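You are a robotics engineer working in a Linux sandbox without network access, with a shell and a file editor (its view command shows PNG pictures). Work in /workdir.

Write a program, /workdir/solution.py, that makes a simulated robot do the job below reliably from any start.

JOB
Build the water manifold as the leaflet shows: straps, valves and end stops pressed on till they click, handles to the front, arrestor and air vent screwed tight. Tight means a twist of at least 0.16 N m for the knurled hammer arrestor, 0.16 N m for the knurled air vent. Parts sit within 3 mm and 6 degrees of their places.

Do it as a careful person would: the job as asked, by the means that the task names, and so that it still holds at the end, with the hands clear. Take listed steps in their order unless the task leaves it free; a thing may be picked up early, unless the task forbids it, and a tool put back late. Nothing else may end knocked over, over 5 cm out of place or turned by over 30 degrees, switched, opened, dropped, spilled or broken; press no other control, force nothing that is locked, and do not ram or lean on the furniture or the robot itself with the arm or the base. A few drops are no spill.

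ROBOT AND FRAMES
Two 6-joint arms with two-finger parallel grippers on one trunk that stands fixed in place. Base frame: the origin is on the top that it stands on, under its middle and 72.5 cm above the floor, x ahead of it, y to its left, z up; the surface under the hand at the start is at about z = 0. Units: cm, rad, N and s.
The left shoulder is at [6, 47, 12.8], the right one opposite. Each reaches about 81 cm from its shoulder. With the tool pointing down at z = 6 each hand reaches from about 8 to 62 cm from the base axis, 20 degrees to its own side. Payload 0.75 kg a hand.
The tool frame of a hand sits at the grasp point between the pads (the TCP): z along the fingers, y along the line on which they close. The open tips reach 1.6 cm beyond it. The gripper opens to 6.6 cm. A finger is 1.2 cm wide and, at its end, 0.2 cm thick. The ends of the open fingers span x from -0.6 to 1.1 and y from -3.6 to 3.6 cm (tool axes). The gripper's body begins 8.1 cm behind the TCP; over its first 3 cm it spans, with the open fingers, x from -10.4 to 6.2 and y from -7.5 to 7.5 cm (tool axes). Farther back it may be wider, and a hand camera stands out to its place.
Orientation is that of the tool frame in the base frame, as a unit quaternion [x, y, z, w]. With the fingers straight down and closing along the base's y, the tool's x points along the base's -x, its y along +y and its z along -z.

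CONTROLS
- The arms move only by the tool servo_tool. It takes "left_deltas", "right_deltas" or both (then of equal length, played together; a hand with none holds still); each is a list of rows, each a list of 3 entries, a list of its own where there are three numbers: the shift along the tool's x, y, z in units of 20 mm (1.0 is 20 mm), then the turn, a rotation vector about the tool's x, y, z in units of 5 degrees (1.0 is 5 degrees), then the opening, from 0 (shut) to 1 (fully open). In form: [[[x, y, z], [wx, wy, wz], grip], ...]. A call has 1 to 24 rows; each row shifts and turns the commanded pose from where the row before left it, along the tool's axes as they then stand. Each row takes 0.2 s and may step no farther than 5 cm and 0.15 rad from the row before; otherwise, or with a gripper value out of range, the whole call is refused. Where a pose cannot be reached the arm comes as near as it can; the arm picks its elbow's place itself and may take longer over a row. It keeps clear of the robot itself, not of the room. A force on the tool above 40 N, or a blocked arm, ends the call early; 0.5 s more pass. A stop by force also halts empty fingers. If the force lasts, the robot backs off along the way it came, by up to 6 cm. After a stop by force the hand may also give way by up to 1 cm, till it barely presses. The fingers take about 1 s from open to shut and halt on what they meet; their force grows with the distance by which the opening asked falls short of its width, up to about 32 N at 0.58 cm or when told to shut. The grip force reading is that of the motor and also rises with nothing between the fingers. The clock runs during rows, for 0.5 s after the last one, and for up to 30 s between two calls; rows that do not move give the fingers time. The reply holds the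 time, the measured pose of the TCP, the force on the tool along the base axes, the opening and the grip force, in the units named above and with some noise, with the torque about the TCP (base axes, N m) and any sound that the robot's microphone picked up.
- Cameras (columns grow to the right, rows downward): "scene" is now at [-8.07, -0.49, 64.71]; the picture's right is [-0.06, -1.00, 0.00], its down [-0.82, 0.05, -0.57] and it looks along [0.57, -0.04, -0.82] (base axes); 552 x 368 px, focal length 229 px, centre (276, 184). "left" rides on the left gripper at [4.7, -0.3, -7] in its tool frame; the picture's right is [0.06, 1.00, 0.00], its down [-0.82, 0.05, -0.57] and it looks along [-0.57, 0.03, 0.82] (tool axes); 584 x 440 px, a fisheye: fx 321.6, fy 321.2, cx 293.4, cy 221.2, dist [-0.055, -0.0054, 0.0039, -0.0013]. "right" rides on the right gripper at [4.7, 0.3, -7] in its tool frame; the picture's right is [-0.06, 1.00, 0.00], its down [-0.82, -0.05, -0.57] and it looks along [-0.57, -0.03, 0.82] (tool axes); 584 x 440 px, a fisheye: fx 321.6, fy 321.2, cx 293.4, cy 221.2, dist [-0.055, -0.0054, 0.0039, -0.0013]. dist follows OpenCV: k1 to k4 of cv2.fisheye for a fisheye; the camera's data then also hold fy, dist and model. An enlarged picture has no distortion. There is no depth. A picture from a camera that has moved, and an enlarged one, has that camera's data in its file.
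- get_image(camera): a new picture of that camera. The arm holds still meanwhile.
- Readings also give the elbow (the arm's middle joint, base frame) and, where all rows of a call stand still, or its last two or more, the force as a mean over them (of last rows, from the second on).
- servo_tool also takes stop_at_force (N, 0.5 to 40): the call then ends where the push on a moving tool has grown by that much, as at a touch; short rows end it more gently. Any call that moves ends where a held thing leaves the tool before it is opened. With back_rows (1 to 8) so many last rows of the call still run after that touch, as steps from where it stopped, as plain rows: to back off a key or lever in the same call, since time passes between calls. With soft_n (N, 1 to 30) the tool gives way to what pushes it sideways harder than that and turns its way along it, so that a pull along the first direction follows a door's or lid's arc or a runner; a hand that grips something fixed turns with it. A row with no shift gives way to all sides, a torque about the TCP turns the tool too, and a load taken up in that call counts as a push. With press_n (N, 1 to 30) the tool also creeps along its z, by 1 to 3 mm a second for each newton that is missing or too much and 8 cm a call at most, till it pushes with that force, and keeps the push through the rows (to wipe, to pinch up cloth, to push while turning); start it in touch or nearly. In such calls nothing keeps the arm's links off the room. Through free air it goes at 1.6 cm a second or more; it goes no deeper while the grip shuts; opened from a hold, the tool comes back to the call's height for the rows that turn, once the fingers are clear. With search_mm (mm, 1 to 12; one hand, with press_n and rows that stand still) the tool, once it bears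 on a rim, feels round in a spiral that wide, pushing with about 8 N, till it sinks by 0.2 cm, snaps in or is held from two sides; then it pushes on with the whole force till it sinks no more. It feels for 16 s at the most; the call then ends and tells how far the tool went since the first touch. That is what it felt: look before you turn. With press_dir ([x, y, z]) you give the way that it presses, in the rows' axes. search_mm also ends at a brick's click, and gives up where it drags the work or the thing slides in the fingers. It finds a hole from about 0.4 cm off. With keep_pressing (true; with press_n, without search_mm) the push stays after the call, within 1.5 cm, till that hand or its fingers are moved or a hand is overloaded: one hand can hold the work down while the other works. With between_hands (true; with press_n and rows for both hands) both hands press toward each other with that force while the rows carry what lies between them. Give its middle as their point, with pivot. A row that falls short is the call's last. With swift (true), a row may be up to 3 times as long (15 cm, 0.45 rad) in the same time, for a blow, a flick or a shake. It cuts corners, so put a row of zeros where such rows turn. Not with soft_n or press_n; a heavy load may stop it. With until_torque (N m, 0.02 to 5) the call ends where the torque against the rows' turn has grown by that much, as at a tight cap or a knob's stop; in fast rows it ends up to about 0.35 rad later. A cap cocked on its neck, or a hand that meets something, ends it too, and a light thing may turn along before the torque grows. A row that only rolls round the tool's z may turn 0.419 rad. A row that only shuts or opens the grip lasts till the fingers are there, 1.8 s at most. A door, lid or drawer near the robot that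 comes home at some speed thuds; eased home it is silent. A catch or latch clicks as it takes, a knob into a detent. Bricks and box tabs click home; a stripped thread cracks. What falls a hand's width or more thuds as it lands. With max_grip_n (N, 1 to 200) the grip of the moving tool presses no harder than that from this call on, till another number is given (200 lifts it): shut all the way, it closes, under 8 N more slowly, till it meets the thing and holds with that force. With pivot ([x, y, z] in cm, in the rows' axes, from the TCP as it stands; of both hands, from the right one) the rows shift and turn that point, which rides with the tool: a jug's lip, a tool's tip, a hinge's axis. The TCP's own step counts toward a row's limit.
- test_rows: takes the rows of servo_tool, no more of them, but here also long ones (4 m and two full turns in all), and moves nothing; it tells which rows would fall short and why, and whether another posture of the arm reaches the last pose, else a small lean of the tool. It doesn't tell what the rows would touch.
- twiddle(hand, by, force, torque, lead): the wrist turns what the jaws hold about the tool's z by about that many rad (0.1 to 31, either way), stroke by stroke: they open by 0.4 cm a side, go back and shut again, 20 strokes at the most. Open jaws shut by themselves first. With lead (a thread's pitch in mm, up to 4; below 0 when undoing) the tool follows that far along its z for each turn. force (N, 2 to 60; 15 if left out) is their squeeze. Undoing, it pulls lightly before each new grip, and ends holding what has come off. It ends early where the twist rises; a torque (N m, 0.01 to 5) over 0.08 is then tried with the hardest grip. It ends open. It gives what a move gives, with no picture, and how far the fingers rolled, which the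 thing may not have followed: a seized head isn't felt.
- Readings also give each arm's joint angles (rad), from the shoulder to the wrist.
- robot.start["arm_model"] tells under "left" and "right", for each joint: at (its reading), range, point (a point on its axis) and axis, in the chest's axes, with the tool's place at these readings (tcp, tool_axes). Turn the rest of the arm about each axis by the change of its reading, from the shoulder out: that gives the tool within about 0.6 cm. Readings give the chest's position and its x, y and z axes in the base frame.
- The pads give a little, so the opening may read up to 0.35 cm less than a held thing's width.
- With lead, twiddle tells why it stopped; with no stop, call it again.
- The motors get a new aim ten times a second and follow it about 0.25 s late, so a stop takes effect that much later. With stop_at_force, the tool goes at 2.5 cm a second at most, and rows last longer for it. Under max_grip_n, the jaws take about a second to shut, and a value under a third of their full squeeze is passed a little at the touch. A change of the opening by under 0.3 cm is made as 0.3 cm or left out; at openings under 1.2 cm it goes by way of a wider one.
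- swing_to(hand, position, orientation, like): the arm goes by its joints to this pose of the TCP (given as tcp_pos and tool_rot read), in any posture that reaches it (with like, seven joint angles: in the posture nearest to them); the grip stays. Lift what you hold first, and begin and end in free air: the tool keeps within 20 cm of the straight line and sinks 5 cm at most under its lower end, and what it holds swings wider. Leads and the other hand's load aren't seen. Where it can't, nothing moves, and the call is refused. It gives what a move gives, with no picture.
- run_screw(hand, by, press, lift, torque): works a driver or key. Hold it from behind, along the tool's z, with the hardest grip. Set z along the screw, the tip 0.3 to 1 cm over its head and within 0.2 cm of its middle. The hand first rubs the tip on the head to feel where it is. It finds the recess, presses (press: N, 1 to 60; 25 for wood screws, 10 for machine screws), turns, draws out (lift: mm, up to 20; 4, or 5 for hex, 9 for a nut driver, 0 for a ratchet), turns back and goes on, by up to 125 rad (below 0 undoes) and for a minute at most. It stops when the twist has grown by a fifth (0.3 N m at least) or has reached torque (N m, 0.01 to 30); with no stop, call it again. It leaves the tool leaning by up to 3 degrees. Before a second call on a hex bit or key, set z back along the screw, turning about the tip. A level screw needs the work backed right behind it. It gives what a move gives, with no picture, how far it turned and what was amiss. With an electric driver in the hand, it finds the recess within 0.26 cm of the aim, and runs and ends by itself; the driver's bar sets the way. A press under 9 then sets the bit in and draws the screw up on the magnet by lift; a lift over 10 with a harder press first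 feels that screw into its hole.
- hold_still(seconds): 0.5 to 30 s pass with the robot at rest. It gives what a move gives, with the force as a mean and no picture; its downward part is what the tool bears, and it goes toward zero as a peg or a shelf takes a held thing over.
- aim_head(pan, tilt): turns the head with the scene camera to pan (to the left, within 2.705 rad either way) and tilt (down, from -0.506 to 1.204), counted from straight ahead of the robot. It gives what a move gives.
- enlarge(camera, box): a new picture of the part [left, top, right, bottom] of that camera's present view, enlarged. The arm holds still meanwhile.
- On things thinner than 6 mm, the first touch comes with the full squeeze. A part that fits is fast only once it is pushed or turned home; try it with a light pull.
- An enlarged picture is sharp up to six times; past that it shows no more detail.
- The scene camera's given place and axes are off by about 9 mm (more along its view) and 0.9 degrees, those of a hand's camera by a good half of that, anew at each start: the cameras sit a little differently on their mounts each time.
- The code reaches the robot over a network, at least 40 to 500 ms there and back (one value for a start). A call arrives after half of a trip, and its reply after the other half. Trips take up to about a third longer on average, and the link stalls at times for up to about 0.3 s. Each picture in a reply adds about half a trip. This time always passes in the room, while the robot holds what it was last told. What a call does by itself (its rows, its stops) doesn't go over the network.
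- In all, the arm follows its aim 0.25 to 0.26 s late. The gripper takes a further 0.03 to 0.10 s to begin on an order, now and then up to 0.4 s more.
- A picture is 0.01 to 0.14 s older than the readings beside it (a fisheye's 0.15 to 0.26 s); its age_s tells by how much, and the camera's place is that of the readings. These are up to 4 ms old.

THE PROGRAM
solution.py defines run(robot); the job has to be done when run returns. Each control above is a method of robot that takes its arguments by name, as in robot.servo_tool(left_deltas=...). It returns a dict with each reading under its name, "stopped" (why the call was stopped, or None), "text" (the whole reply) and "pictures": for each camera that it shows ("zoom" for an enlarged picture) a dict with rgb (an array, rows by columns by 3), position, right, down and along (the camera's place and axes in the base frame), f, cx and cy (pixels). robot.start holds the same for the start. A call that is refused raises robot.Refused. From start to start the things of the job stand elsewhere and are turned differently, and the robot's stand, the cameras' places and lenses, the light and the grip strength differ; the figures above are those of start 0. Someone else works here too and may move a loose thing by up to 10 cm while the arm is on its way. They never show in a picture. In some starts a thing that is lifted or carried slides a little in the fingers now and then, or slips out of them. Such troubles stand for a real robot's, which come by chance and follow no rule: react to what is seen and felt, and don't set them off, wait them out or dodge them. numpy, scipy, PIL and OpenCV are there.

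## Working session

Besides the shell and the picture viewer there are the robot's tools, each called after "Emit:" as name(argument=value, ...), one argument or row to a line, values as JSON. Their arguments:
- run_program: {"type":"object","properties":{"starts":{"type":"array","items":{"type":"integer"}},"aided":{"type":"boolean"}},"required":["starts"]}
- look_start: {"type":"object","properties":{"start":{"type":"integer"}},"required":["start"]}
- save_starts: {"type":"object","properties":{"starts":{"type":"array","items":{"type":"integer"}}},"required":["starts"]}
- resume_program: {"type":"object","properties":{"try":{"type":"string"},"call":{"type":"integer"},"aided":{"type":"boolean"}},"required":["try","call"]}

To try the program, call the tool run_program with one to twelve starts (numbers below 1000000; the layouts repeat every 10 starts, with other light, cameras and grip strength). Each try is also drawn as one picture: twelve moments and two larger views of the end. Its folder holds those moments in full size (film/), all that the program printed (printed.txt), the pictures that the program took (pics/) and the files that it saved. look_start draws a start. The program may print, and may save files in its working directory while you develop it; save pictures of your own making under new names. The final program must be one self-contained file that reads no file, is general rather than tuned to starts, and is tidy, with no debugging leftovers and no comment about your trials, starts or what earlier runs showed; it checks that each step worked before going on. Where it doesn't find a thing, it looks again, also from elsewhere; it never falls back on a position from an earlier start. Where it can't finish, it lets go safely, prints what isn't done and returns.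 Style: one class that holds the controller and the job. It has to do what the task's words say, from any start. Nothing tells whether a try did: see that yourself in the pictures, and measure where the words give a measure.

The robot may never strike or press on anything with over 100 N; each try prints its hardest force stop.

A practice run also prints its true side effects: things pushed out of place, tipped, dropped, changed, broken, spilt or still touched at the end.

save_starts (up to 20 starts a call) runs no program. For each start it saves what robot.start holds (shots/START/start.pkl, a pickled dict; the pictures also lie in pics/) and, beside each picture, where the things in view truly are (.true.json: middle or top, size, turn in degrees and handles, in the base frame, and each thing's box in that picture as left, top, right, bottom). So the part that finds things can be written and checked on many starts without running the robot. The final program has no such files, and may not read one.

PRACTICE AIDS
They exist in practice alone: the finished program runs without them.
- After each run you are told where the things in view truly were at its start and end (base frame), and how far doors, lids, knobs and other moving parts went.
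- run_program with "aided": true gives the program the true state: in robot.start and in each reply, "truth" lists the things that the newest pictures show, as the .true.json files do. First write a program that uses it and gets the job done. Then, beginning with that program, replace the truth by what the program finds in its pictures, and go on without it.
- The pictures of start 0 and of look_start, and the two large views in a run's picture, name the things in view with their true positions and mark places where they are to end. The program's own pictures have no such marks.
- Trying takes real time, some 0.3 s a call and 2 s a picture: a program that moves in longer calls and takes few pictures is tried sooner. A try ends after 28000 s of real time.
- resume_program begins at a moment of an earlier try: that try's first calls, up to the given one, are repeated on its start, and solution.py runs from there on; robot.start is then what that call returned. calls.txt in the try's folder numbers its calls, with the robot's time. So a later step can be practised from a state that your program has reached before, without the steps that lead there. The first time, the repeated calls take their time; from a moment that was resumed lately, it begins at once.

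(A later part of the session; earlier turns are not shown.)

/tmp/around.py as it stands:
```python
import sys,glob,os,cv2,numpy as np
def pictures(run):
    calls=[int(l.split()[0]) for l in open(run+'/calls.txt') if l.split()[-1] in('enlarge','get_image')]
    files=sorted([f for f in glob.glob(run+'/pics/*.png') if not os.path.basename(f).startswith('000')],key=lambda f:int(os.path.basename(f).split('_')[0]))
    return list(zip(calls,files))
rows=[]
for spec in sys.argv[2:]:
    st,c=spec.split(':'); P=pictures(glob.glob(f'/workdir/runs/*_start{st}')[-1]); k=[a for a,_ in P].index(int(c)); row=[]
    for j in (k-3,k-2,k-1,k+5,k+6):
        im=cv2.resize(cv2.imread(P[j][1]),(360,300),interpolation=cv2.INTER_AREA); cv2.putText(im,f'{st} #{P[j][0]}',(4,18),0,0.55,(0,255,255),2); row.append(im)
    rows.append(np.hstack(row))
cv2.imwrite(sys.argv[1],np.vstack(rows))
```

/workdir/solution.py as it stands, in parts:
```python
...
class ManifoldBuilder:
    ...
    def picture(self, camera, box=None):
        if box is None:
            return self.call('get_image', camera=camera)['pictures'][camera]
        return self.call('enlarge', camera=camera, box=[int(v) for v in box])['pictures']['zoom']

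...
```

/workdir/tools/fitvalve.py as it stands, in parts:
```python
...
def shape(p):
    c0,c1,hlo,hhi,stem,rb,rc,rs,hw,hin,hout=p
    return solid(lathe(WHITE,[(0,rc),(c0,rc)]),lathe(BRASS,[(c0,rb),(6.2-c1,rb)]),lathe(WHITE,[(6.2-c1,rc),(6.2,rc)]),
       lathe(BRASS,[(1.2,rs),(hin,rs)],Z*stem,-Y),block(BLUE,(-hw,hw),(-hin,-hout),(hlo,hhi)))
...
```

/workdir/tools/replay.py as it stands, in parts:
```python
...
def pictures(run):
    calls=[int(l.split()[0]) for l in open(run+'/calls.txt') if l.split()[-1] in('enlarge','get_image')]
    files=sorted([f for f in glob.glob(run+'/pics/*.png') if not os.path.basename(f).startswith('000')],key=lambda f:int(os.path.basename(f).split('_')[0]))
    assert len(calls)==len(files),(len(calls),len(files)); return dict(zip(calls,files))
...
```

Emit:
run_program(
  starts=[257,259,260,261,262,263,264,265,266,267,268,269],
  aided=false,
)

```text
start 257: the program ran to its end; ended at 1426 s after 690 calls; force stops 0; side effects: none; picture: runs/046_start257/film.png
truly, at the start (base frame, cm): blue manifold bar middle [36.1, -4.3, 2.4], turned -90.0 degrees; blue pex pipe middle [24.4, 22.2, 4.9], turned -83.0 degrees; blue pex pipe middle [29.4, 22.8, 4.9], turned -83.0 degrees; blue pex pipe middle [34.4, 23.4, 4.9], turned -83.0 degrees; blue pex pipe middle [25.0, 17.2, 4.9], turned -83.0 degrees; red manifold bar middle [29.8, -3.5, 2.4], turned -87.0 degrees; red pex pipe middle [30.0, 17.8, 4.9], turned -83.0 degrees; red pex pipe middle [35.0, 18.5, 4.9], turned -83.0 degrees; blue shut-off valve middle [7.1, 18.7, 3.1], turned -81.0 degrees; blue shut-off valve middle [13.5, 26.0, 3.1], turned -122.0 degrees; blue shut-off valve middle [2.3, 26.4, 3.1], turned -86.0 degrees; blue shut-off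 valve middle [17.8, 16.8, 3.1], turned -91.0 degrees; knurled hammer arrestor middle [31.8, -30.2, 1.5], turned -101.0 degrees; red shut-off valve middle [0.6, -27.9, 3.1], turned -60.0 degrees; red shut-off valve middle [10.7, -29.6, 3.1], turned -77.0 degrees; brass end stop middle [20.4, -26.3, 1.5], turned -96.0 degrees
truly, at the end (base frame, cm): blue manifold bar middle [21.2, -4.6, 5.4], turned -90.0 degrees; blue pex pipe middle [21.2, -10.0, 14.1], turned -120.0 degrees; blue pex pipe middle [21.2, 0.8, 14.1], turned -106.0 degrees; blue pex pipe middle [21.2, 6.2, 14.1], turned -106.0 degrees; blue pex pipe middle [21.2, -4.7, 14.1], turned -134.0 degrees; red manifold bar middle [12.8, -4.6, 5.4], turned -90.0 degrees; red pex pipe middle [12.8, 0.8, 14.1], turned 178.0 degrees; red pex pipe middle [12.7, 6.2, 14.1], turned 165.0 degrees; blue shut-off valve middle [20.5, 0.8, 8.7], turned -91.0 degrees; blue shut-off valve middle [20.5, -4.6, 8.7], turned -89.0 degrees; blue shut-off valve middle [20.5, 6.2, 8.7], turned -91.0 degrees; blue shut-off valve middle [20.6, -10.0, 8.7], turned -92.0 degrees; knurled hammer arrestor middle [21.3, -15.4, 11.0], turned 105.0 degrees; red shut-off valve middle [12.1, 0.8, 8.7], turned -89.0 degrees; red shut-off valve middle [12.1, 6.2, 8.7], turned -90.0 degrees; brass end stop middle [12.8, -4.6, 7.1], turned -49.0 degrees
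blue valve: the arm was stopped on its way
The manifold is built.

start 259: the program ran to its end; ended at 1604 s after 827 calls; force stops 0; side effects: none; picture: runs/046_start259/film.png
truly, at the start (base frame, cm): blue manifold bar middle [35.6, -8.0, 2.4], turned -88.0 degrees; blue pex pipe middle [24.6, 25.3, 4.9], turned -93.0 degrees; blue pex pipe middle [29.6, 25.0, 4.9], turned -93.0 degrees; blue pex pipe middle [34.6, 24.7, 4.9], turned -93.0 degrees; blue pex pipe middle [24.3, 20.3, 4.9], turned -93.0 degrees; red manifold bar middle [29.1, -4.7, 2.4], turned -89.0 degrees; red pex pipe middle [29.3, 20.0, 4.9], turned -93.0 degrees; red pex pipe middle [34.3, 19.7, 4.9], turned -93.0 degrees; blue shut-off valve middle [8.4, 19.7, 3.1], turned -90.0 degrees; blue shut-off valve middle [-0.7, 12.9, 3.1], turned -108.0 degrees; blue shut-off valve middle [7.7, 31.1, 1.2], turned -132.0 degrees; blue shut-off valve middle [16.3, 18.8, 3.1], turned -84.0 degrees; knurled hammer arrestor middle [25.9, -26.7, 5.4], turned -85.0 degrees; red shut-off valve middle [7.1, -29.3, 3.1], turned -88.0 degrees; red shut-off valve middle [-2.9, -22.2, 3.1], turned -71.0 degrees; brass end stop middle [18.9, -28.6, 1.5], turned -98.0 degrees
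truly, at the end (base frame, cm): blue manifold bar middle [21.2, -5.0, 5.4], turned -90.0 degrees; blue pex pipe middle [21.3, -5.0, 14.1], turned -166.0 degrees; blue pex pipe middle [21.3, 0.4, 14.1], turned -148.0 degrees; blue pex pipe middle [21.2, -10.4, 14.1], turned -89.0 degrees; blue pex pipe middle [21.3, 5.8, 14.1], turned -106.0 degrees; red manifold bar middle [12.8, -5.0, 5.4], turned -90.0 degrees; red pex pipe middle [12.8, 0.5, 14.1], turned 164.0 degrees; red pex pipe middle [12.9, 5.8, 14.1], turned 149.0 degrees; blue shut-off valve middle [20.6, -5.0, 8.7], turned -91.0 degrees; blue shut-off valve middle [20.6, 0.4, 8.7], turned -89.0 degrees; blue shut-off valve middle [20.6, 5.8, 8.7], turned -90.0 degrees; blue shut-off valve middle [20.6, -10.4, 8.7], turned -90.0 degrees; knurled hammer arrestor middle [21.2, -15.8, 11.0], turned -76.0 degrees; red shut-off valve middle [12.2, 5.8, 8.7], turned -91.0 degrees; red shut-off valve middle [12.2, 0.4, 8.7], turned -91.0 degrees; brass end stop middle [12.8, -5.0, 7.1], turned -82.0 degrees
strap: the strap is not where it was thought to be
arrestor: the fingers have slid off the arrestor
arrestor: the fingers have slid off the arrestor
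arrestor: the fingers have slid off the arrestor
The manifold is built.

start 260: the program ran to its end; ended at 1104 s after 584 calls; force stops 0; side effects: none; picture: runs/046_start260/film.png
truly, at the start (base frame, cm): blue manifold bar middle [51.1, -7.0, 2.4], turned -90.0 degrees; blue pex pipe middle [43.0, 32.7, 4.9], turned -90.0 degrees; blue pex pipe middle [48.0, 32.8, 4.9], turned -90.0 degrees; blue pex pipe middle [53.0, 32.8, 4.9], turned -90.0 degrees; blue pex pipe middle [43.0, 27.7, 4.9], turned -90.0 degrees; red manifold bar middle [44.5, 1.5, 2.4], turned -87.0 degrees; red pex pipe middle [48.0, 27.8, 4.9], turned -90.0 degrees; red pex pipe middle [53.0, 27.8, 4.9], turned -90.0 degrees; blue shut-off valve middle [19.9, 21.1, 3.1], turned -82.0 degrees; blue shut-off valve middle [25.5, 27.8, 3.1], turned -75.0 degrees; blue shut-off valve middle [16.6, 26.7, 3.1], turned -68.0 degrees; blue shut-off valve middle [32.9, 25.1, 3.1], turned -98.0 degrees; knurled hammer arrestor middle [41.7, -25.1, 5.4], turned -74.0 degrees; red shut-off valve middle [17.1, -17.0, 3.1], turned -81.0 degrees; red shut-off valve middle [23.1, -31.4, 3.1], turned -83.0 degrees; brass end stop middle [23.3, -24.1, 1.5], turned -93.0 degrees
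truly, at the end (base frame, cm): blue manifold bar middle [36.2, 0.1, 5.4], turned -90.0 degrees; blue pex pipe middle [36.2, -5.3, 14.1], turned -105.0 degrees; blue pex pipe middle [36.1, 5.5, 14.1], turned -120.0 degrees; blue pex pipe middle [36.1, 10.8, 14.1], turned -104.0 degrees; blue pex pipe middle [36.2, 0.1, 14.1], turned -136.0 degrees; red manifold bar middle [27.8, 0.1, 5.4], turned -90.0 degrees; red pex pipe middle [27.8, 5.5, 14.1], turned -134.0 degrees; red pex pipe middle [27.8, 10.9, 14.1], turned -135.0 degrees; blue shut-off valve middle [35.5, 5.5, 8.7], turned -91.0 degrees; blue shut-off valve middle [35.5, -5.3, 8.7], turned -91.0 degrees; blue shut-off valve middle [35.5, 10.9, 8.7], turned -89.0 degrees; blue shut-off valve middle [35.5, 0.1, 8.7], turned -90.0 degrees; knurled hammer arrestor middle [36.2, -10.7, 11.0], turned -66.0 degrees; red shut-off valve middle [27.1, 5.4, 8.7], turned -89.0 degrees; red shut-off valve middle [27.1, 10.8, 8.7], turned -89.0 degrees; brass end stop middle [27.8, -5.3, 7.1], turned 177.0 degrees
The manifold is built.

start 261: the program ran to its end; ended at 1511 s after 674 calls; force stops 0; side effects: none; picture: runs/046_start261/film.png
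truly, at the start (base frame, cm): blue manifold bar middle [44.9, 0.4, 2.4], turned -89.0 degrees; blue pex pipe middle [35.4, 25.9, 4.9], turned -86.0 degrees; blue pex pipe middle [40.4, 26.2, 4.9], turned -86.0 degrees; blue pex pipe middle [45.4, 26.6, 4.9], turned -86.0 degrees; blue pex pipe middle [35.8, 20.9, 4.9], turned -86.0 degrees; red manifold bar middle [39.7, -5.2, 2.4], turned -89.0 degrees; red pex pipe middle [40.8, 21.3, 4.9], turned -86.0 degrees; red pex pipe middle [45.8, 21.6, 4.9], turned -86.0 degrees; blue shut-off valve middle [19.3, 19.9, 3.1], turned -101.0 degrees; blue shut-off valve middle [11.7, 15.8, 3.1], turned -120.0 degrees; blue shut-off valve middle [15.3, 27.4, 1.2], turned -42.0 degrees; blue shut-off valve middle [25.6, 21.9, 3.1], turned -106.0 degrees; knurled hammer arrestor middle [43.3, -27.6, 5.4], turned -72.0 degrees; red shut-off valve middle [23.0, -28.3, 3.1], turned -67.0 degrees; red shut-off valve middle [10.9, -25.4, 3.1], turned -63.0 degrees; brass end stop middle [30.7, -28.8, 1.5], turned -61.0 degrees
truly, at the end (base frame, cm): blue manifold bar middle [31.1, -4.9, 5.4], turned -90.0 degrees; blue pex pipe middle [31.1, -4.9, 14.1], turned -107.0 degrees; blue pex pipe middle [31.1, 0.5, 14.1], turned -120.0 degrees; blue pex pipe middle [31.1, 5.9, 14.1], turned -117.0 degrees; blue pex pipe middle [31.2, -10.3, 14.1], turned 136.0 degrees; red manifold bar middle [22.7, -4.9, 5.4], turned -90.0 degrees; red pex pipe middle [22.6, 0.5, 14.1], turned -121.0 degrees; red pex pipe middle [22.7, 5.9, 14.1], turned -105.0 degrees; blue shut-off valve middle [30.5, -10.3, 8.7], turned -91.0 degrees; blue shut-off valve middle [30.5, 0.5, 8.7], turned -91.0 degrees; blue shut-off valve middle [30.5, 5.9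, 8.7], turned -90.0 degrees; blue shut-off valve middle [30.5, -4.9, 8.7], turned -90.0 degrees; knurled hammer arrestor middle [31.2, -15.7, 11.0], turned -42.0 degrees; red shut-off valve middle [22.0, 5.9, 8.7], turned -91.0 degrees; red shut-off valve middle [22.0, 0.5, 8.7], turned -91.0 degrees; brass end stop middle [22.7, -4.9, 7.1], turned -45.0 degrees
end stop: the end stop is not home
The manifold is built.

start 262: the program ran to its end; ended at 1375 s after 597 calls; force stops 0; side effects: none; picture: runs/046_start262/film.png
truly, at the start (base frame, cm): blue manifold bar middle [43.4, -6.2, 2.4], turned -92.0 degrees; blue pex pipe middle [40.4, 27.6, 4.9], turned -95.0 degrees; blue pex pipe middle [45.4, 27.2, 4.9], turned -95.0 degrees; blue pex pipe middle [50.4, 26.7, 4.9], turned -95.0 degrees; blue pex pipe middle [40.0, 22.7, 4.9], turned -95.0 degrees; red manifold bar middle [8.6, -11.5, 2.4], turned -92.0 degrees; red pex pipe middle [44.9, 22.2, 4.9], turned -95.0 degrees; red pex pipe middle [49.9, 21.7, 4.9], turned -95.0 degrees; blue shut-off valve middle [18.4, 18.1, 3.1], turned -112.0 degrees; blue shut-off valve middle [10.6, 18.6, 1.2], turned -75.0 degrees; blue shut-off valve middle [31.4, 26.3, 3.1], turned -52.0 degrees; blue shut-off valve middle [31.2, 20.3, 3.1], turned -70.0 degrees; knurled hammer arrestor middle [45.0, -26.3, 5.4], turned -87.0 degrees; red shut-off valve middle [14.5, -24.5, 3.1], turned -62.0 degrees; red shut-off valve middle [22.6, -35.4, 3.1], turned -106.0 degrees; brass end stop middle [25.3, -28.3, 1.5], turned -86.0 degrees
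truly, at the end (base frame, cm): blue manifold bar middle [31.2, -4.9, 5.4], turned -90.0 degrees; blue pex pipe middle [31.2, -10.3, 14.1], turned -105.0 degrees; blue pex pipe middle [31.2, 0.5, 14.1], turned -119.0 degrees; blue pex pipe middle [31.1, 5.9, 14.1], turned -119.0 degrees; blue pex pipe middle [31.2, -4.9, 14.1], turned -119.0 degrees; red manifold bar middle [22.8, -5.0, 5.4], turned -90.0 degrees; red pex pipe middle [22.7, 0.4, 14.1], turned -163.0 degrees; red pex pipe middle [22.8, 5.8, 14.1], turned -149.0 degrees; blue shut-off valve middle [30.5, 0.5, 8.7], turned -91.0 degrees; blue shut-off valve middle [30.5, 5.9, 8.7], turned -90.0 degrees; blue shut-off valve middle [30.5, -10.3, 8.7], turned -90.0 degrees; blue shut-off valve middle [30.5, -4.9, 8.7], turned -91.0 degrees; knurled hammer arrestor middle [31.2, -15.7, 11.0], turned -60.0 degrees; red shut-off valve middle [22.1, 5.8, 8.7], turned -90.0 degrees; red shut-off valve middle [22.1, 0.3, 8.7], turned -90.0 degrees; brass end stop middle [22.8, -5.0, 7.1], turned -57.0 degrees
The manifold is built.

start 263: the program ran to its end; ended at 1355 s after 625 calls; force stops 0; side effects: none; picture: runs/046_start263/film.png
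truly, at the start (base frame, cm): blue manifold bar middle [45.4, -4.6, 2.4], turned -88.0 degrees; blue pex pipe middle [42.3, 26.5, 4.9], turned -88.0 degrees; blue pex pipe middle [47.3, 26.7, 4.9], turned -88.0 degrees; blue pex pipe middle [52.3, 26.8, 4.9], turned -88.0 degrees; blue pex pipe middle [42.5, 21.5, 4.9], turned -88.0 degrees; red manifold bar middle [39.7, -3.2, 2.4], turned -92.0 degrees; red pex pipe middle [47.5, 21.7, 4.9], turned -88.0 degrees; red pex pipe middle [52.5, 21.8, 4.9], turned -88.0 degrees; blue shut-off valve middle [14.1, 6.1, 3.1], turned -90.0 degrees; blue shut-off valve middle [11.3, 19.2, 1.2], turned -27.0 degrees; blue shut-off valve middle [20.6, 26.5, 3.1], turned -66.0 degrees; blue shut-off valve middle [33.1, 20.0, 3.1], turned -114.0 degrees; knurled hammer arrestor middle [34.4, -26.4, 5.4], turned -88.0 degrees; red shut-off valve middle [7.4, -22.4, 3.1], turned -65.0 degrees; red shut-off valve middle [17.9, -35.5, 3.1], turned -101.0 degrees; brass end stop middle [40.0, -28.2, 1.5], turned -78.0 degrees
truly, at the end (base frame, cm): blue manifold bar middle [31.2, -4.9, 5.4], turned -90.0 degrees; blue pex pipe middle [31.2, -10.3, 14.1], turned -92.0 degrees; blue pex pipe middle [31.2, -5.0, 14.1], turned -120.0 degrees; blue pex pipe middle [31.2, 5.9, 14.1], turned -119.0 degrees; blue pex pipe middle [31.2, 0.5, 14.1], turned -106.0 degrees; red manifold bar middle [22.8, -5.0, 5.4], turned -90.0 degrees; red pex pipe middle [22.8, 0.4, 14.1], turned -164.0 degrees; red pex pipe middle [22.8, 5.8, 14.1], turned -149.0 degrees; blue shut-off valve middle [30.5, 0.5, 8.7], turned -91.0 degrees; blue shut-off valve middle [30.5, 5.9, 8.7], turned -90.0 degrees; blue shut-off valve middle [30.5, -4.9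, 8.7], turned -90.0 degrees; blue shut-off valve middle [30.5, -10.3, 8.7], turned -92.0 degrees; knurled hammer arrestor middle [31.2, -15.7, 11.0], turned -90.0 degrees; red shut-off valve middle [22.1, 5.7, 8.7], turned -89.0 degrees; red shut-off valve middle [22.1, 0.3, 8.7], turned -90.0 degrees; brass end stop middle [22.8, -5.0, 7.1], turned -34.0 degrees
The manifold is built.

start 264: the program ran to its end; ended at 1212 s after 659 calls; force stops 0; side effects: none; picture: runs/046_start264/film.png
truly, at the start (base frame, cm): blue manifold bar middle [45.6, -8.8, 2.4], turned -90.0 degrees; blue pex pipe middle [36.7, 24.2, 4.9], turned -93.0 degrees; blue pex pipe middle [41.7, 23.9, 4.9], turned -93.0 degrees; blue pex pipe middle [46.7, 23.7, 4.9], turned -93.0 degrees; blue pex pipe middle [36.5, 19.2, 4.9], turned -93.0 degrees; red manifold bar middle [40.8, -6.1, 2.4], turned -89.0 degrees; red pex pipe middle [41.4, 19.0, 4.9], turned -93.0 degrees; red pex pipe middle [46.4, 18.7, 4.9], turned -93.0 degrees; blue shut-off valve middle [10.8, 14.7, 3.1], turned -118.0 degrees; blue shut-off valve middle [14.2, 22.3, 1.2], turned -17.0 degrees; blue shut-off valve middle [7.2, 31.1, 3.1], turned -79.0 degrees; blue shut-off valve middle [23.2, 22.2, 3.1], turned -116.0 degrees; knurled hammer arrestor middle [34.5, -28.0, 5.4], turned -74.0 degrees; red shut-off valve middle [12.0, -16.8, 3.1], turned -110.0 degrees; red shut-off valve middle [11.4, -30.8, 3.1], turned -99.0 degrees; brass end stop middle [24.4, -28.2, 1.5], turned -96.0 degrees
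truly, at the end (base frame, cm): blue manifold bar middle [31.2, -4.9, 5.4], turned -90.0 degrees; blue pex pipe middle [31.2, -10.3, 14.1], turned -92.0 degrees; blue pex pipe middle [31.2, -4.9, 14.1], turned -120.0 degrees; blue pex pipe middle [31.2, 5.9, 14.1], turned -119.0 degrees; blue pex pipe middle [31.2, 0.5, 14.1], turned -105.0 degrees; red manifold bar middle [22.8, -5.1, 5.4], turned -90.0 degrees; red pex pipe middle [22.7, 0.4, 14.1], turned -151.0 degrees; red pex pipe middle [22.8, 5.8, 14.1], turned -153.0 degrees; blue shut-off valve middle [30.5, -4.9, 8.7], turned -92.0 degrees; blue shut-off valve middle [30.5, 5.9, 8.7], turned -90.0 degrees; blue shut-off valve middle [30.5, 0.5, 8.7], turned -92.0 degrees; blue shut-off valve middle [30.5, -10.3, 8.7], turned -92.0 degrees; knurled hammer arrestor middle [31.2, -15.7, 11.0], turned -69.0 degrees; red shut-off valve middle [22.1, 5.7, 8.7], turned -89.0 degrees; red shut-off valve middle [22.1, 0.3, 8.7], turned -89.0 degrees; brass end stop middle [22.8, -5.1, 7.1], turned -108.0 degrees
The manifold is built.

start 265: the program ran to its end; ended at 1159 s after 607 calls; force stops 0; side effects: none; picture: runs/046_start265/film.png
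truly, at the start (base frame, cm): blue manifold bar middle [50.2, -4.1, 2.4], turned -90.0 degrees; blue pex pipe middle [44.0, 32.1, 4.9], turned -96.0 degrees; blue pex pipe middle [49.0, 31.6, 4.9], turned -96.0 degrees; blue pex pipe middle [53.9, 31.0, 4.9], turned -96.0 degrees; blue pex pipe middle [43.5, 27.1, 4.9], turned -96.0 degrees; red manifold bar middle [44.8, 0.3, 2.4], turned -90.0 degrees; red pex pipe middle [48.4, 26.6, 4.9], turned -96.0 degrees; red pex pipe middle [53.4, 26.1, 4.9], turned -96.0 degrees; blue shut-off valve middle [15.3, 15.9, 3.1], turned -71.0 degrees; blue shut-off valve middle [12.6, 29.6, 3.1], turned -100.0 degrees; blue shut-off valve middle [19.5, 27.1, 3.1], turned -79.0 degrees; blue shut-off valve middle [22.6, 22.0, 3.1], turned -86.0 degrees; knurled hammer arrestor middle [44.8, -23.3, 5.4], turned -95.0 degrees; red shut-off valve middle [19.3, -16.9, 3.1], turned -91.0 degrees; red shut-off valve middle [27.3, -31.1, 3.1], turned -51.0 degrees; brass end stop middle [26.1, -21.8, 1.5], turned -83.0 degrees
truly, at the end (base frame, cm): blue manifold bar middle [36.2, 0.0, 5.4], turned -90.0 degrees; blue pex pipe middle [36.2, -5.4, 14.1], turned -104.0 degrees; blue pex pipe middle [36.2, 5.4, 14.1], turned -120.0 degrees; blue pex pipe middle [36.2, 10.8, 14.1], turned -105.0 degrees; blue pex pipe middle [36.2, 0.0, 14.1], turned -136.0 degrees; red manifold bar middle [27.8, 0.1, 5.4], turned -90.0 degrees; red pex pipe middle [27.8, 5.5, 14.1], turned -136.0 degrees; red pex pipe middle [27.8, 10.9, 14.1], turned -137.0 degrees; blue shut-off valve middle [35.5, 10.8, 8.7], turned -90.0 degrees; blue shut-off valve middle [35.5, 5.4, 8.7], turned -91.0 degrees; blue shut-off valve middle [35.5, 0.0,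 8.7], turned -90.0 degrees; blue shut-off valve middle [35.5, -5.4, 8.7], turned -90.0 degrees; knurled hammer arrestor middle [36.2, -10.8, 11.0], turned -73.0 degrees; red shut-off valve middle [27.2, 5.5, 8.7], turned -90.0 degrees; red shut-off valve middle [27.2, 10.9, 8.7], turned -91.0 degrees; brass end stop middle [27.8, -5.3, 7.1], turned -175.0 degrees
The manifold is built.

start 266: the program ran to its end; ended at 1547 s after 716 calls; force stops 0; side effects: none; picture: runs/046_start266/film.png
truly, at the start (base frame, cm): blue manifold bar middle [46.8, -13.0, 2.4], turned 93.0 degrees; blue pex pipe middle [38.9, 26.8, 4.9], turned -87.0 degrees; blue pex pipe middle [43.9, 27.0, 4.9], turned -87.0 degrees; blue pex pipe middle [48.9, 27.3, 4.9], turned -87.0 degrees; blue pex pipe middle [39.1, 21.8, 4.9], turned -87.0 degrees; red manifold bar middle [40.6, -7.0, 2.4], turned -93.0 degrees; red pex pipe middle [44.1, 22.0, 4.9], turned -87.0 degrees; red pex pipe middle [49.1, 22.3, 4.9], turned -87.0 degrees; blue shut-off valve middle [20.9, 18.1, 1.2], turned -57.0 degrees; blue shut-off valve middle [13.1, 14.6, 3.1], turned -69.0 degrees; blue shut-off valve middle [7.6, 23.1, 3.1], turned -58.0 degrees; blue shut-off valve middle [30.2, 17.3, 3.1], turned -97.0 degrees; knurled hammer arrestor middle [40.6, -27.0, 5.4], turned -73.0 degrees; red shut-off valve middle [11.4, -19.1, 3.1], turned -92.0 degrees; red shut-off valve middle [18.7, -28.5, 3.1], turned -127.0 degrees; brass end stop middle [27.6, -27.6, 1.5], turned -82.0 degrees
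truly, at the end (base frame, cm): blue manifold bar middle [31.3, -5.0, 5.4], turned -90.0 degrees; blue pex pipe middle [31.2, -10.5, 14.1], turned -107.0 degrees; blue pex pipe middle [31.3, 0.4, 14.1], turned -120.0 degrees; blue pex pipe middle [31.3, 5.7, 14.1], turned -120.0 degrees; blue pex pipe middle [31.3, -5.1, 14.1], turned -106.0 degrees; red manifold bar middle [22.8, -5.1, 5.4], turned -90.0 degrees; red pex pipe middle [22.7, 0.4, 14.1], turned -135.0 degrees; red pex pipe middle [22.7, 5.8, 14.1], turned -150.0 degrees; blue shut-off valve middle [30.6, 5.8, 8.7], turned -90.0 degrees; blue shut-off valve middle [30.6, -5.0, 8.7], turned -90.0 degrees; blue shut-off valve middle [30.6, 0.4, 8.7], turned -90.0 degrees; blue shut-off valve middle [30.6, -10.4, 8.7], turned -91.0 degrees; knurled hammer arrestor middle [31.3, -15.8, 11.0], turned -31.0 degrees; red shut-off valve middle [22.1, 0.4, 8.7], turned -90.0 degrees; red shut-off valve middle [22.1, 5.7, 8.7], turned -90.0 degrees; brass end stop middle [22.8, -5.1, 7.1], turned -56.0 degrees
end stop: the end stop is not home
end stop: the end stop is not home
end stop: the end stop is not home
end stop: the end stop is not home
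The manifold is built.

start 267: the program ran to its end; ended at 1127 s after 568 calls; force stops 0; side effects: none; picture: runs/046_start267/film.png
truly, at the start (base frame, cm): blue manifold bar middle [36.1, -4.3, 2.4], turned -90.0 degrees; blue pex pipe middle [24.4, 22.2, 4.9], turned -83.0 degrees; blue pex pipe middle [29.4, 22.8, 4.9], turned -83.0 degrees; blue pex pipe middle [34.4, 23.4, 4.9], turned -83.0 degrees; blue pex pipe middle [25.0, 17.2, 4.9], turned -83.0 degrees; red manifold bar middle [29.8, -3.5, 2.4], turned -87.0 degrees; red pex pipe middle [30.0, 17.8, 4.9], turned -83.0 degrees; red pex pipe middle [35.0, 18.5, 4.9], turned -83.0 degrees; blue shut-off valve middle [7.1, 18.7, 3.1], turned -81.0 degrees; blue shut-off valve middle [13.5, 26.0, 3.1], turned -122.0 degrees; blue shut-off valve middle [2.3, 26.4, 3.1], turned -86.0 degrees; blue shut-off valve middle [17.8, 16.8, 3.1], turned -91.0 degrees; knurled hammer arrestor middle [31.8, -30.2, 1.5], turned -101.0 degrees; red shut-off valve middle [0.6, -27.9, 3.1], turned -60.0 degrees; red shut-off valve middle [10.7, -29.6, 3.1], turned -77.0 degrees; brass end stop middle [20.4, -26.3, 1.5], turned -96.0 degrees
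truly, at the end (base frame, cm): blue manifold bar middle [21.2, -4.9, 5.4], turned -90.0 degrees; blue pex pipe middle [21.2, -10.4, 14.1], turned -163.0 degrees; blue pex pipe middle [21.2, 0.5, 14.1], turned -135.0 degrees; blue pex pipe middle [21.2, 5.9, 14.1], turned -119.0 degrees; blue pex pipe middle [21.2, -4.9, 14.1], turned -134.0 degrees; red manifold bar middle [12.8, -4.9, 5.4], turned -90.0 degrees; red pex pipe middle [12.8, 0.4, 14.1], turned -178.0 degrees; red pex pipe middle [12.8, 5.8, 14.1], turned 166.0 degrees; blue shut-off valve middle [20.5, 0.5, 8.7], turned -90.0 degrees; blue shut-off valve middle [20.5, -4.9, 8.7], turned -90.0 degrees; blue shut-off valve middle [20.6, 5.9, 8.7], turned -89.0 degrees; blue shut-off valve middle [20.5, -10.3, 8.7], turned -90.0 degrees; knurled hammer arrestor middle [21.2, -15.7, 11.0], turned 105.0 degrees; red shut-off valve middle [12.1, 0.4, 8.7], turned -88.0 degrees; red shut-off valve middle [12.2, 5.9, 8.7], turned -89.0 degrees; brass end stop middle [12.8, -4.9, 7.1], turned -50.0 degrees
The manifold is built.

start 268: the program ran to its end; ended at 1786 s after 859 calls; force stops 0; side effects: none; picture: runs/046_start268/film.png
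truly, at the start (base frame, cm): blue manifold bar middle [46.1, -4.9, 2.4], turned -89.0 degrees; blue pex pipe middle [34.7, 25.4, 4.9], turned -90.0 degrees; blue pex pipe middle [39.7, 25.5, 4.9], turned -90.0 degrees; blue pex pipe middle [44.7, 25.5, 4.9], turned -90.0 degrees; blue pex pipe middle [34.7, 20.4, 4.9], turned -90.0 degrees; red manifold bar middle [40.2, -6.5, 2.4], turned -88.0 degrees; red pex pipe middle [39.7, 20.5, 4.9], turned -90.0 degrees; red pex pipe middle [44.7, 20.5, 4.9], turned -90.0 degrees; blue shut-off valve middle [9.4, 7.5, 1.2], turned -90.0 degrees; blue shut-off valve middle [18.3, 25.0, 3.1], turned -56.0 degrees; blue shut-off valve middle [27.8, 25.8, 3.1], turned -106.0 degrees; blue shut-off valve middle [24.7, 17.6, 3.1], turned -104.0 degrees; knurled hammer arrestor middle [38.0, -27.4, 5.4], turned -95.0 degrees; red shut-off valve middle [11.6, -17.0, 3.1], turned -105.0 degrees; red shut-off valve middle [17.0, -31.5, 3.1], turned -75.0 degrees; brass end stop middle [22.7, -27.7, 1.5], turned -95.0 degrees
truly, at the end (base frame, cm): blue manifold bar middle [31.2, -5.0, 5.4], turned -90.0 degrees; blue pex pipe middle [31.1, -5.0, 14.1], turned -105.0 degrees; blue pex pipe middle [31.1, 0.5, 14.1], turned -119.0 degrees; blue pex pipe middle [31.1, 5.9, 14.1], turned -120.0 degrees; blue pex pipe middle [31.1, -10.4, 14.1], turned 150.0 degrees; red manifold bar middle [22.8, -5.0, 5.4], turned -90.0 degrees; red pex pipe middle [22.8, 0.4, 14.1], turned -120.0 degrees; red pex pipe middle [22.8, 5.8, 14.1], turned -150.0 degrees; blue shut-off valve middle [30.5, 5.9, 8.7], turned -90.0 degrees; blue shut-off valve middle [30.5, 0.5, 8.7], turned -90.0 degrees; blue shut-off valve middle [30.5, -10.3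, 8.7], turned -91.0 degrees; blue shut-off valve middle [30.5, -5.0, 8.7], turned -90.0 degrees; knurled hammer arrestor middle [31.2, -15.8, 11.0], turned -79.0 degrees; red shut-off valve middle [22.1, 5.8, 8.7], turned -89.0 degrees; red shut-off valve middle [22.1, 0.4, 8.7], turned -91.0 degrees; brass end stop middle [22.8, -10.4, 7.1], turned 132.0 degrees
red bar: the arm was stopped on its way
red valve: the arm was stopped on its way
red valve: the red valve is not home
red valve: the red valve is not home
red valve: the arm was stopped on its way
end stop: the end stop is not home
The manifold is built.

start 269: the program ran to its end; ended at 1562 s after 728 calls; force stops 0; side effects: none; picture: runs/046_start269/film.png
truly, at the start (base frame, cm): blue manifold bar middle [35.6, -8.0, 2.4], turned -88.0 degrees; blue pex pipe middle [24.6, 25.3, 4.9], turned -93.0 degrees; blue pex pipe middle [29.6, 25.0, 4.9], turned -93.0 degrees; blue pex pipe middle [34.6, 24.7, 4.9], turned -93.0 degrees; blue pex pipe middle [24.3, 20.3, 4.9], turned -93.0 degrees; red manifold bar middle [29.1, -4.7, 2.4], turned -89.0 degrees; red pex pipe middle [29.3, 20.0, 4.9], turned -93.0 degrees; red pex pipe middle [34.3, 19.7, 4.9], turned -93.0 degrees; blue shut-off valve middle [8.4, 19.7, 3.1], turned -90.0 degrees; blue shut-off valve middle [-0.7, 12.9, 3.1], turned -108.0 degrees; blue shut-off valve middle [7.7, 31.1, 1.2], turned -132.0 degrees; blue shut-off valve middle [16.3, 18.8, 3.1], turned -84.0 degrees; knurled hammer arrestor middle [25.9, -26.7, 5.4], turned -85.0 degrees; red shut-off valve middle [7.1, -29.3, 3.1], turned -88.0 degrees; red shut-off valve middle [-2.9, -22.2, 3.1], turned -71.0 degrees; brass end stop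 middle [18.9, -28.6, 1.5], turned -98.0 degrees
truly, at the end (base frame, cm): blue manifold bar middle [21.2, -5.0, 5.4], turned -90.0 degrees; blue pex pipe middle [21.2, -5.0, 14.1], turned -163.0 degrees; blue pex pipe middle [21.2, 0.4, 14.1], turned -133.0 degrees; blue pex pipe middle [21.2, -10.4, 14.1], turned -89.0 degrees; blue pex pipe middle [21.2, 5.8, 14.1], turned -106.0 degrees; red manifold bar middle [12.8, -5.0, 5.4], turned -90.0 degrees; red pex pipe middle [12.8, 5.8, 14.1], turned 147.0 degrees; red pex pipe middle [12.8, 0.3, 14.1], turned 1.0 degrees; blue shut-off valve middle [20.5, -5.0, 8.7], turned -90.0 degrees; blue shut-off valve middle [20.5, 0.4, 8.7], turned -90.0 degrees; blue shut-off valve middle [20.5, 5.8, 8.7], turned -90.0 degrees; blue shut-off valve middle [20.5, -10.4, 8.7], turned -90.0 degrees; knurled hammer arrestor middle [21.2, -15.8, 11.0], turned -74.0 degrees; red shut-off valve middle [12.1, 5.8, 8.7], turned -92.0 degrees; red shut-off valve middle [12.1, 0.4, 8.7], turned -90.0 degrees; brass end stop middle [12.8, -5.0, 7.1], turned -52.0 degrees
strap: the strap is not where it was thought to be
The manifold is built.
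```

```bash
cd /workdir && cmp solution.py solution_046.py && cmp solution.py runs/046_start269/solution.py && python3 - <<'E'
import glob,cv2,numpy as np
tiles=[]
for d in sorted(glob.glob('runs/046_start*')):
    f=sorted(glob.glob(d+'/film/11_*'))[0]; im=cv2.imread(f); h,w=im.shape[:2]
    k=int(d[-3:])%10; cy={0:0.42,5:0.42,7:0.57,9:0.57}.get(k,0.47); cx={0:0.5,5:0.5}.get(k,0.535)
    c=im[int((cy-0.17)*h):int((cy+0.15)*h),int((cx-0.15)*w):int((cx+0.15)*w)]
    c=cv2.resize(c,(480,340),interpolation=cv2.INTER_CUBIC); cv2.putText(c,d[-3:],(4,18),0,0.6,(0,255,255),2); tiles.append(c)
    L=[l.split() for l in open(d+'/calls.txt')]; print(d[-3:],[l[0] for l in L if l[-1]=='get_image'])
cv2.imwrite('/tmp/ends.png',np.vstack([np.hstack(tiles[i:i+4]) for i in (0,4,8)]))
E
```

```text
257 ['6', '397']
259 ['6', '119', '359', '377', '396']
260 ['6']
261 ['6', '488']
262 ['6']
263 ['6']
264 ['6']
265 ['6']
266 ['6', '460', '498', '528', '553']
267 ['6']
268 ['6', '60', '416', '504', '533', '593', '707']
269 ['6', '85']
```

View /tmp/ends.png

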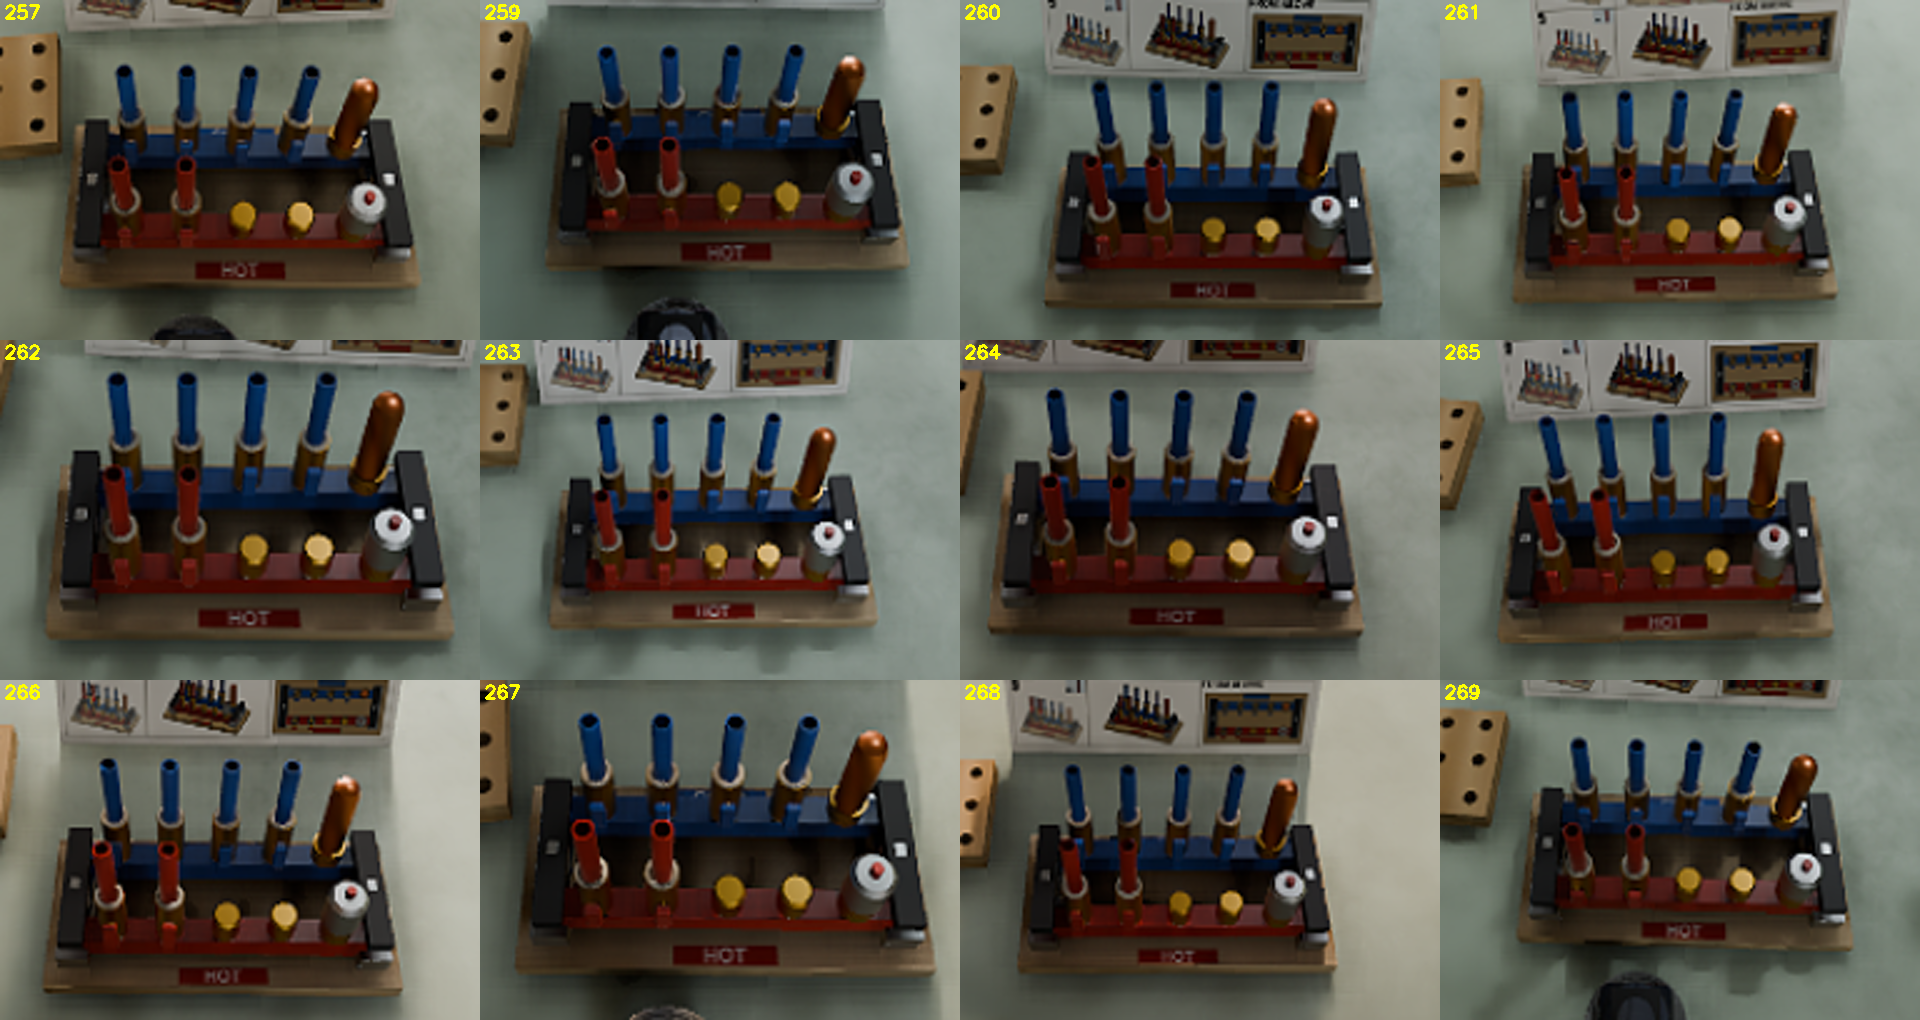

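```bash
cd /workdir && cmp solution.py solution_046.py && echo same && python3 /tmp/around.py /tmp/a.png 257:397 268:60 268:416 268:593 259:359; ls runs/046 | head -30; for d in runs/046/*/; do echo "== $d"; cat $d/printed.txt | head -30; done
```

```text
same
== runs/046/*/ls: cannot access 'runs/046': No such file or directory
cat: 'runs/046/*//printed.txt': No such file or directory
```

```bash
cd /workdir && ls runs | tail -20; cat /tmp/around.py; ls -la /tmp/a.png
```

```text
044_start235
044_start236
044_start237
044_start238
044_start239
044_start247
044_start249
045_start249
046_start257
046_start259
046_start260
046_start261
046_start262
046_start263
046_start264
046_start265
046_start266
046_start267
046_start268
046_start269
import sys,glob,os,cv2,numpy as np
def pictures(run):
    calls=[int(l.split()[0]) for l in open(run+'/calls.txt') if l.split()[-1] in('enlarge','get_image')]
    files=sorted([f for f in glob.glob(run+'/pics/*.png') if not os.path.basename(f).startswith('000')],key=lambda f:int(os.path.basename(f).split('_')[0]))
    return list(zip(calls,files))
rows=[]
for spec in sys.argv[2:]:
    st,c=spec.split(':'); P=pictures(glob.glob(f'/workdir/runs/*_start{st}')[-1]); k=[a for a,_ in P].index(int(c)); row=[]
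    for j in (k-3,k-2,k-1,k+5,k+6):
        im=cv2.resize(cv2.imread(P[j][1]),(360,300),interpolation=cv2.INTER_AREA); cv2.putText(im,f'{st} #{P[j][0]}',(4,18),0,0.55,(0,255,255),2); row.append(im)
    rows.append(np.hstack(row))
cv2.imwrite(sys.argv[1],np.vstack(rows))
-rw-r--r-- 1 agent agent 3573943 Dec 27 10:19 /tmp/a.png
```

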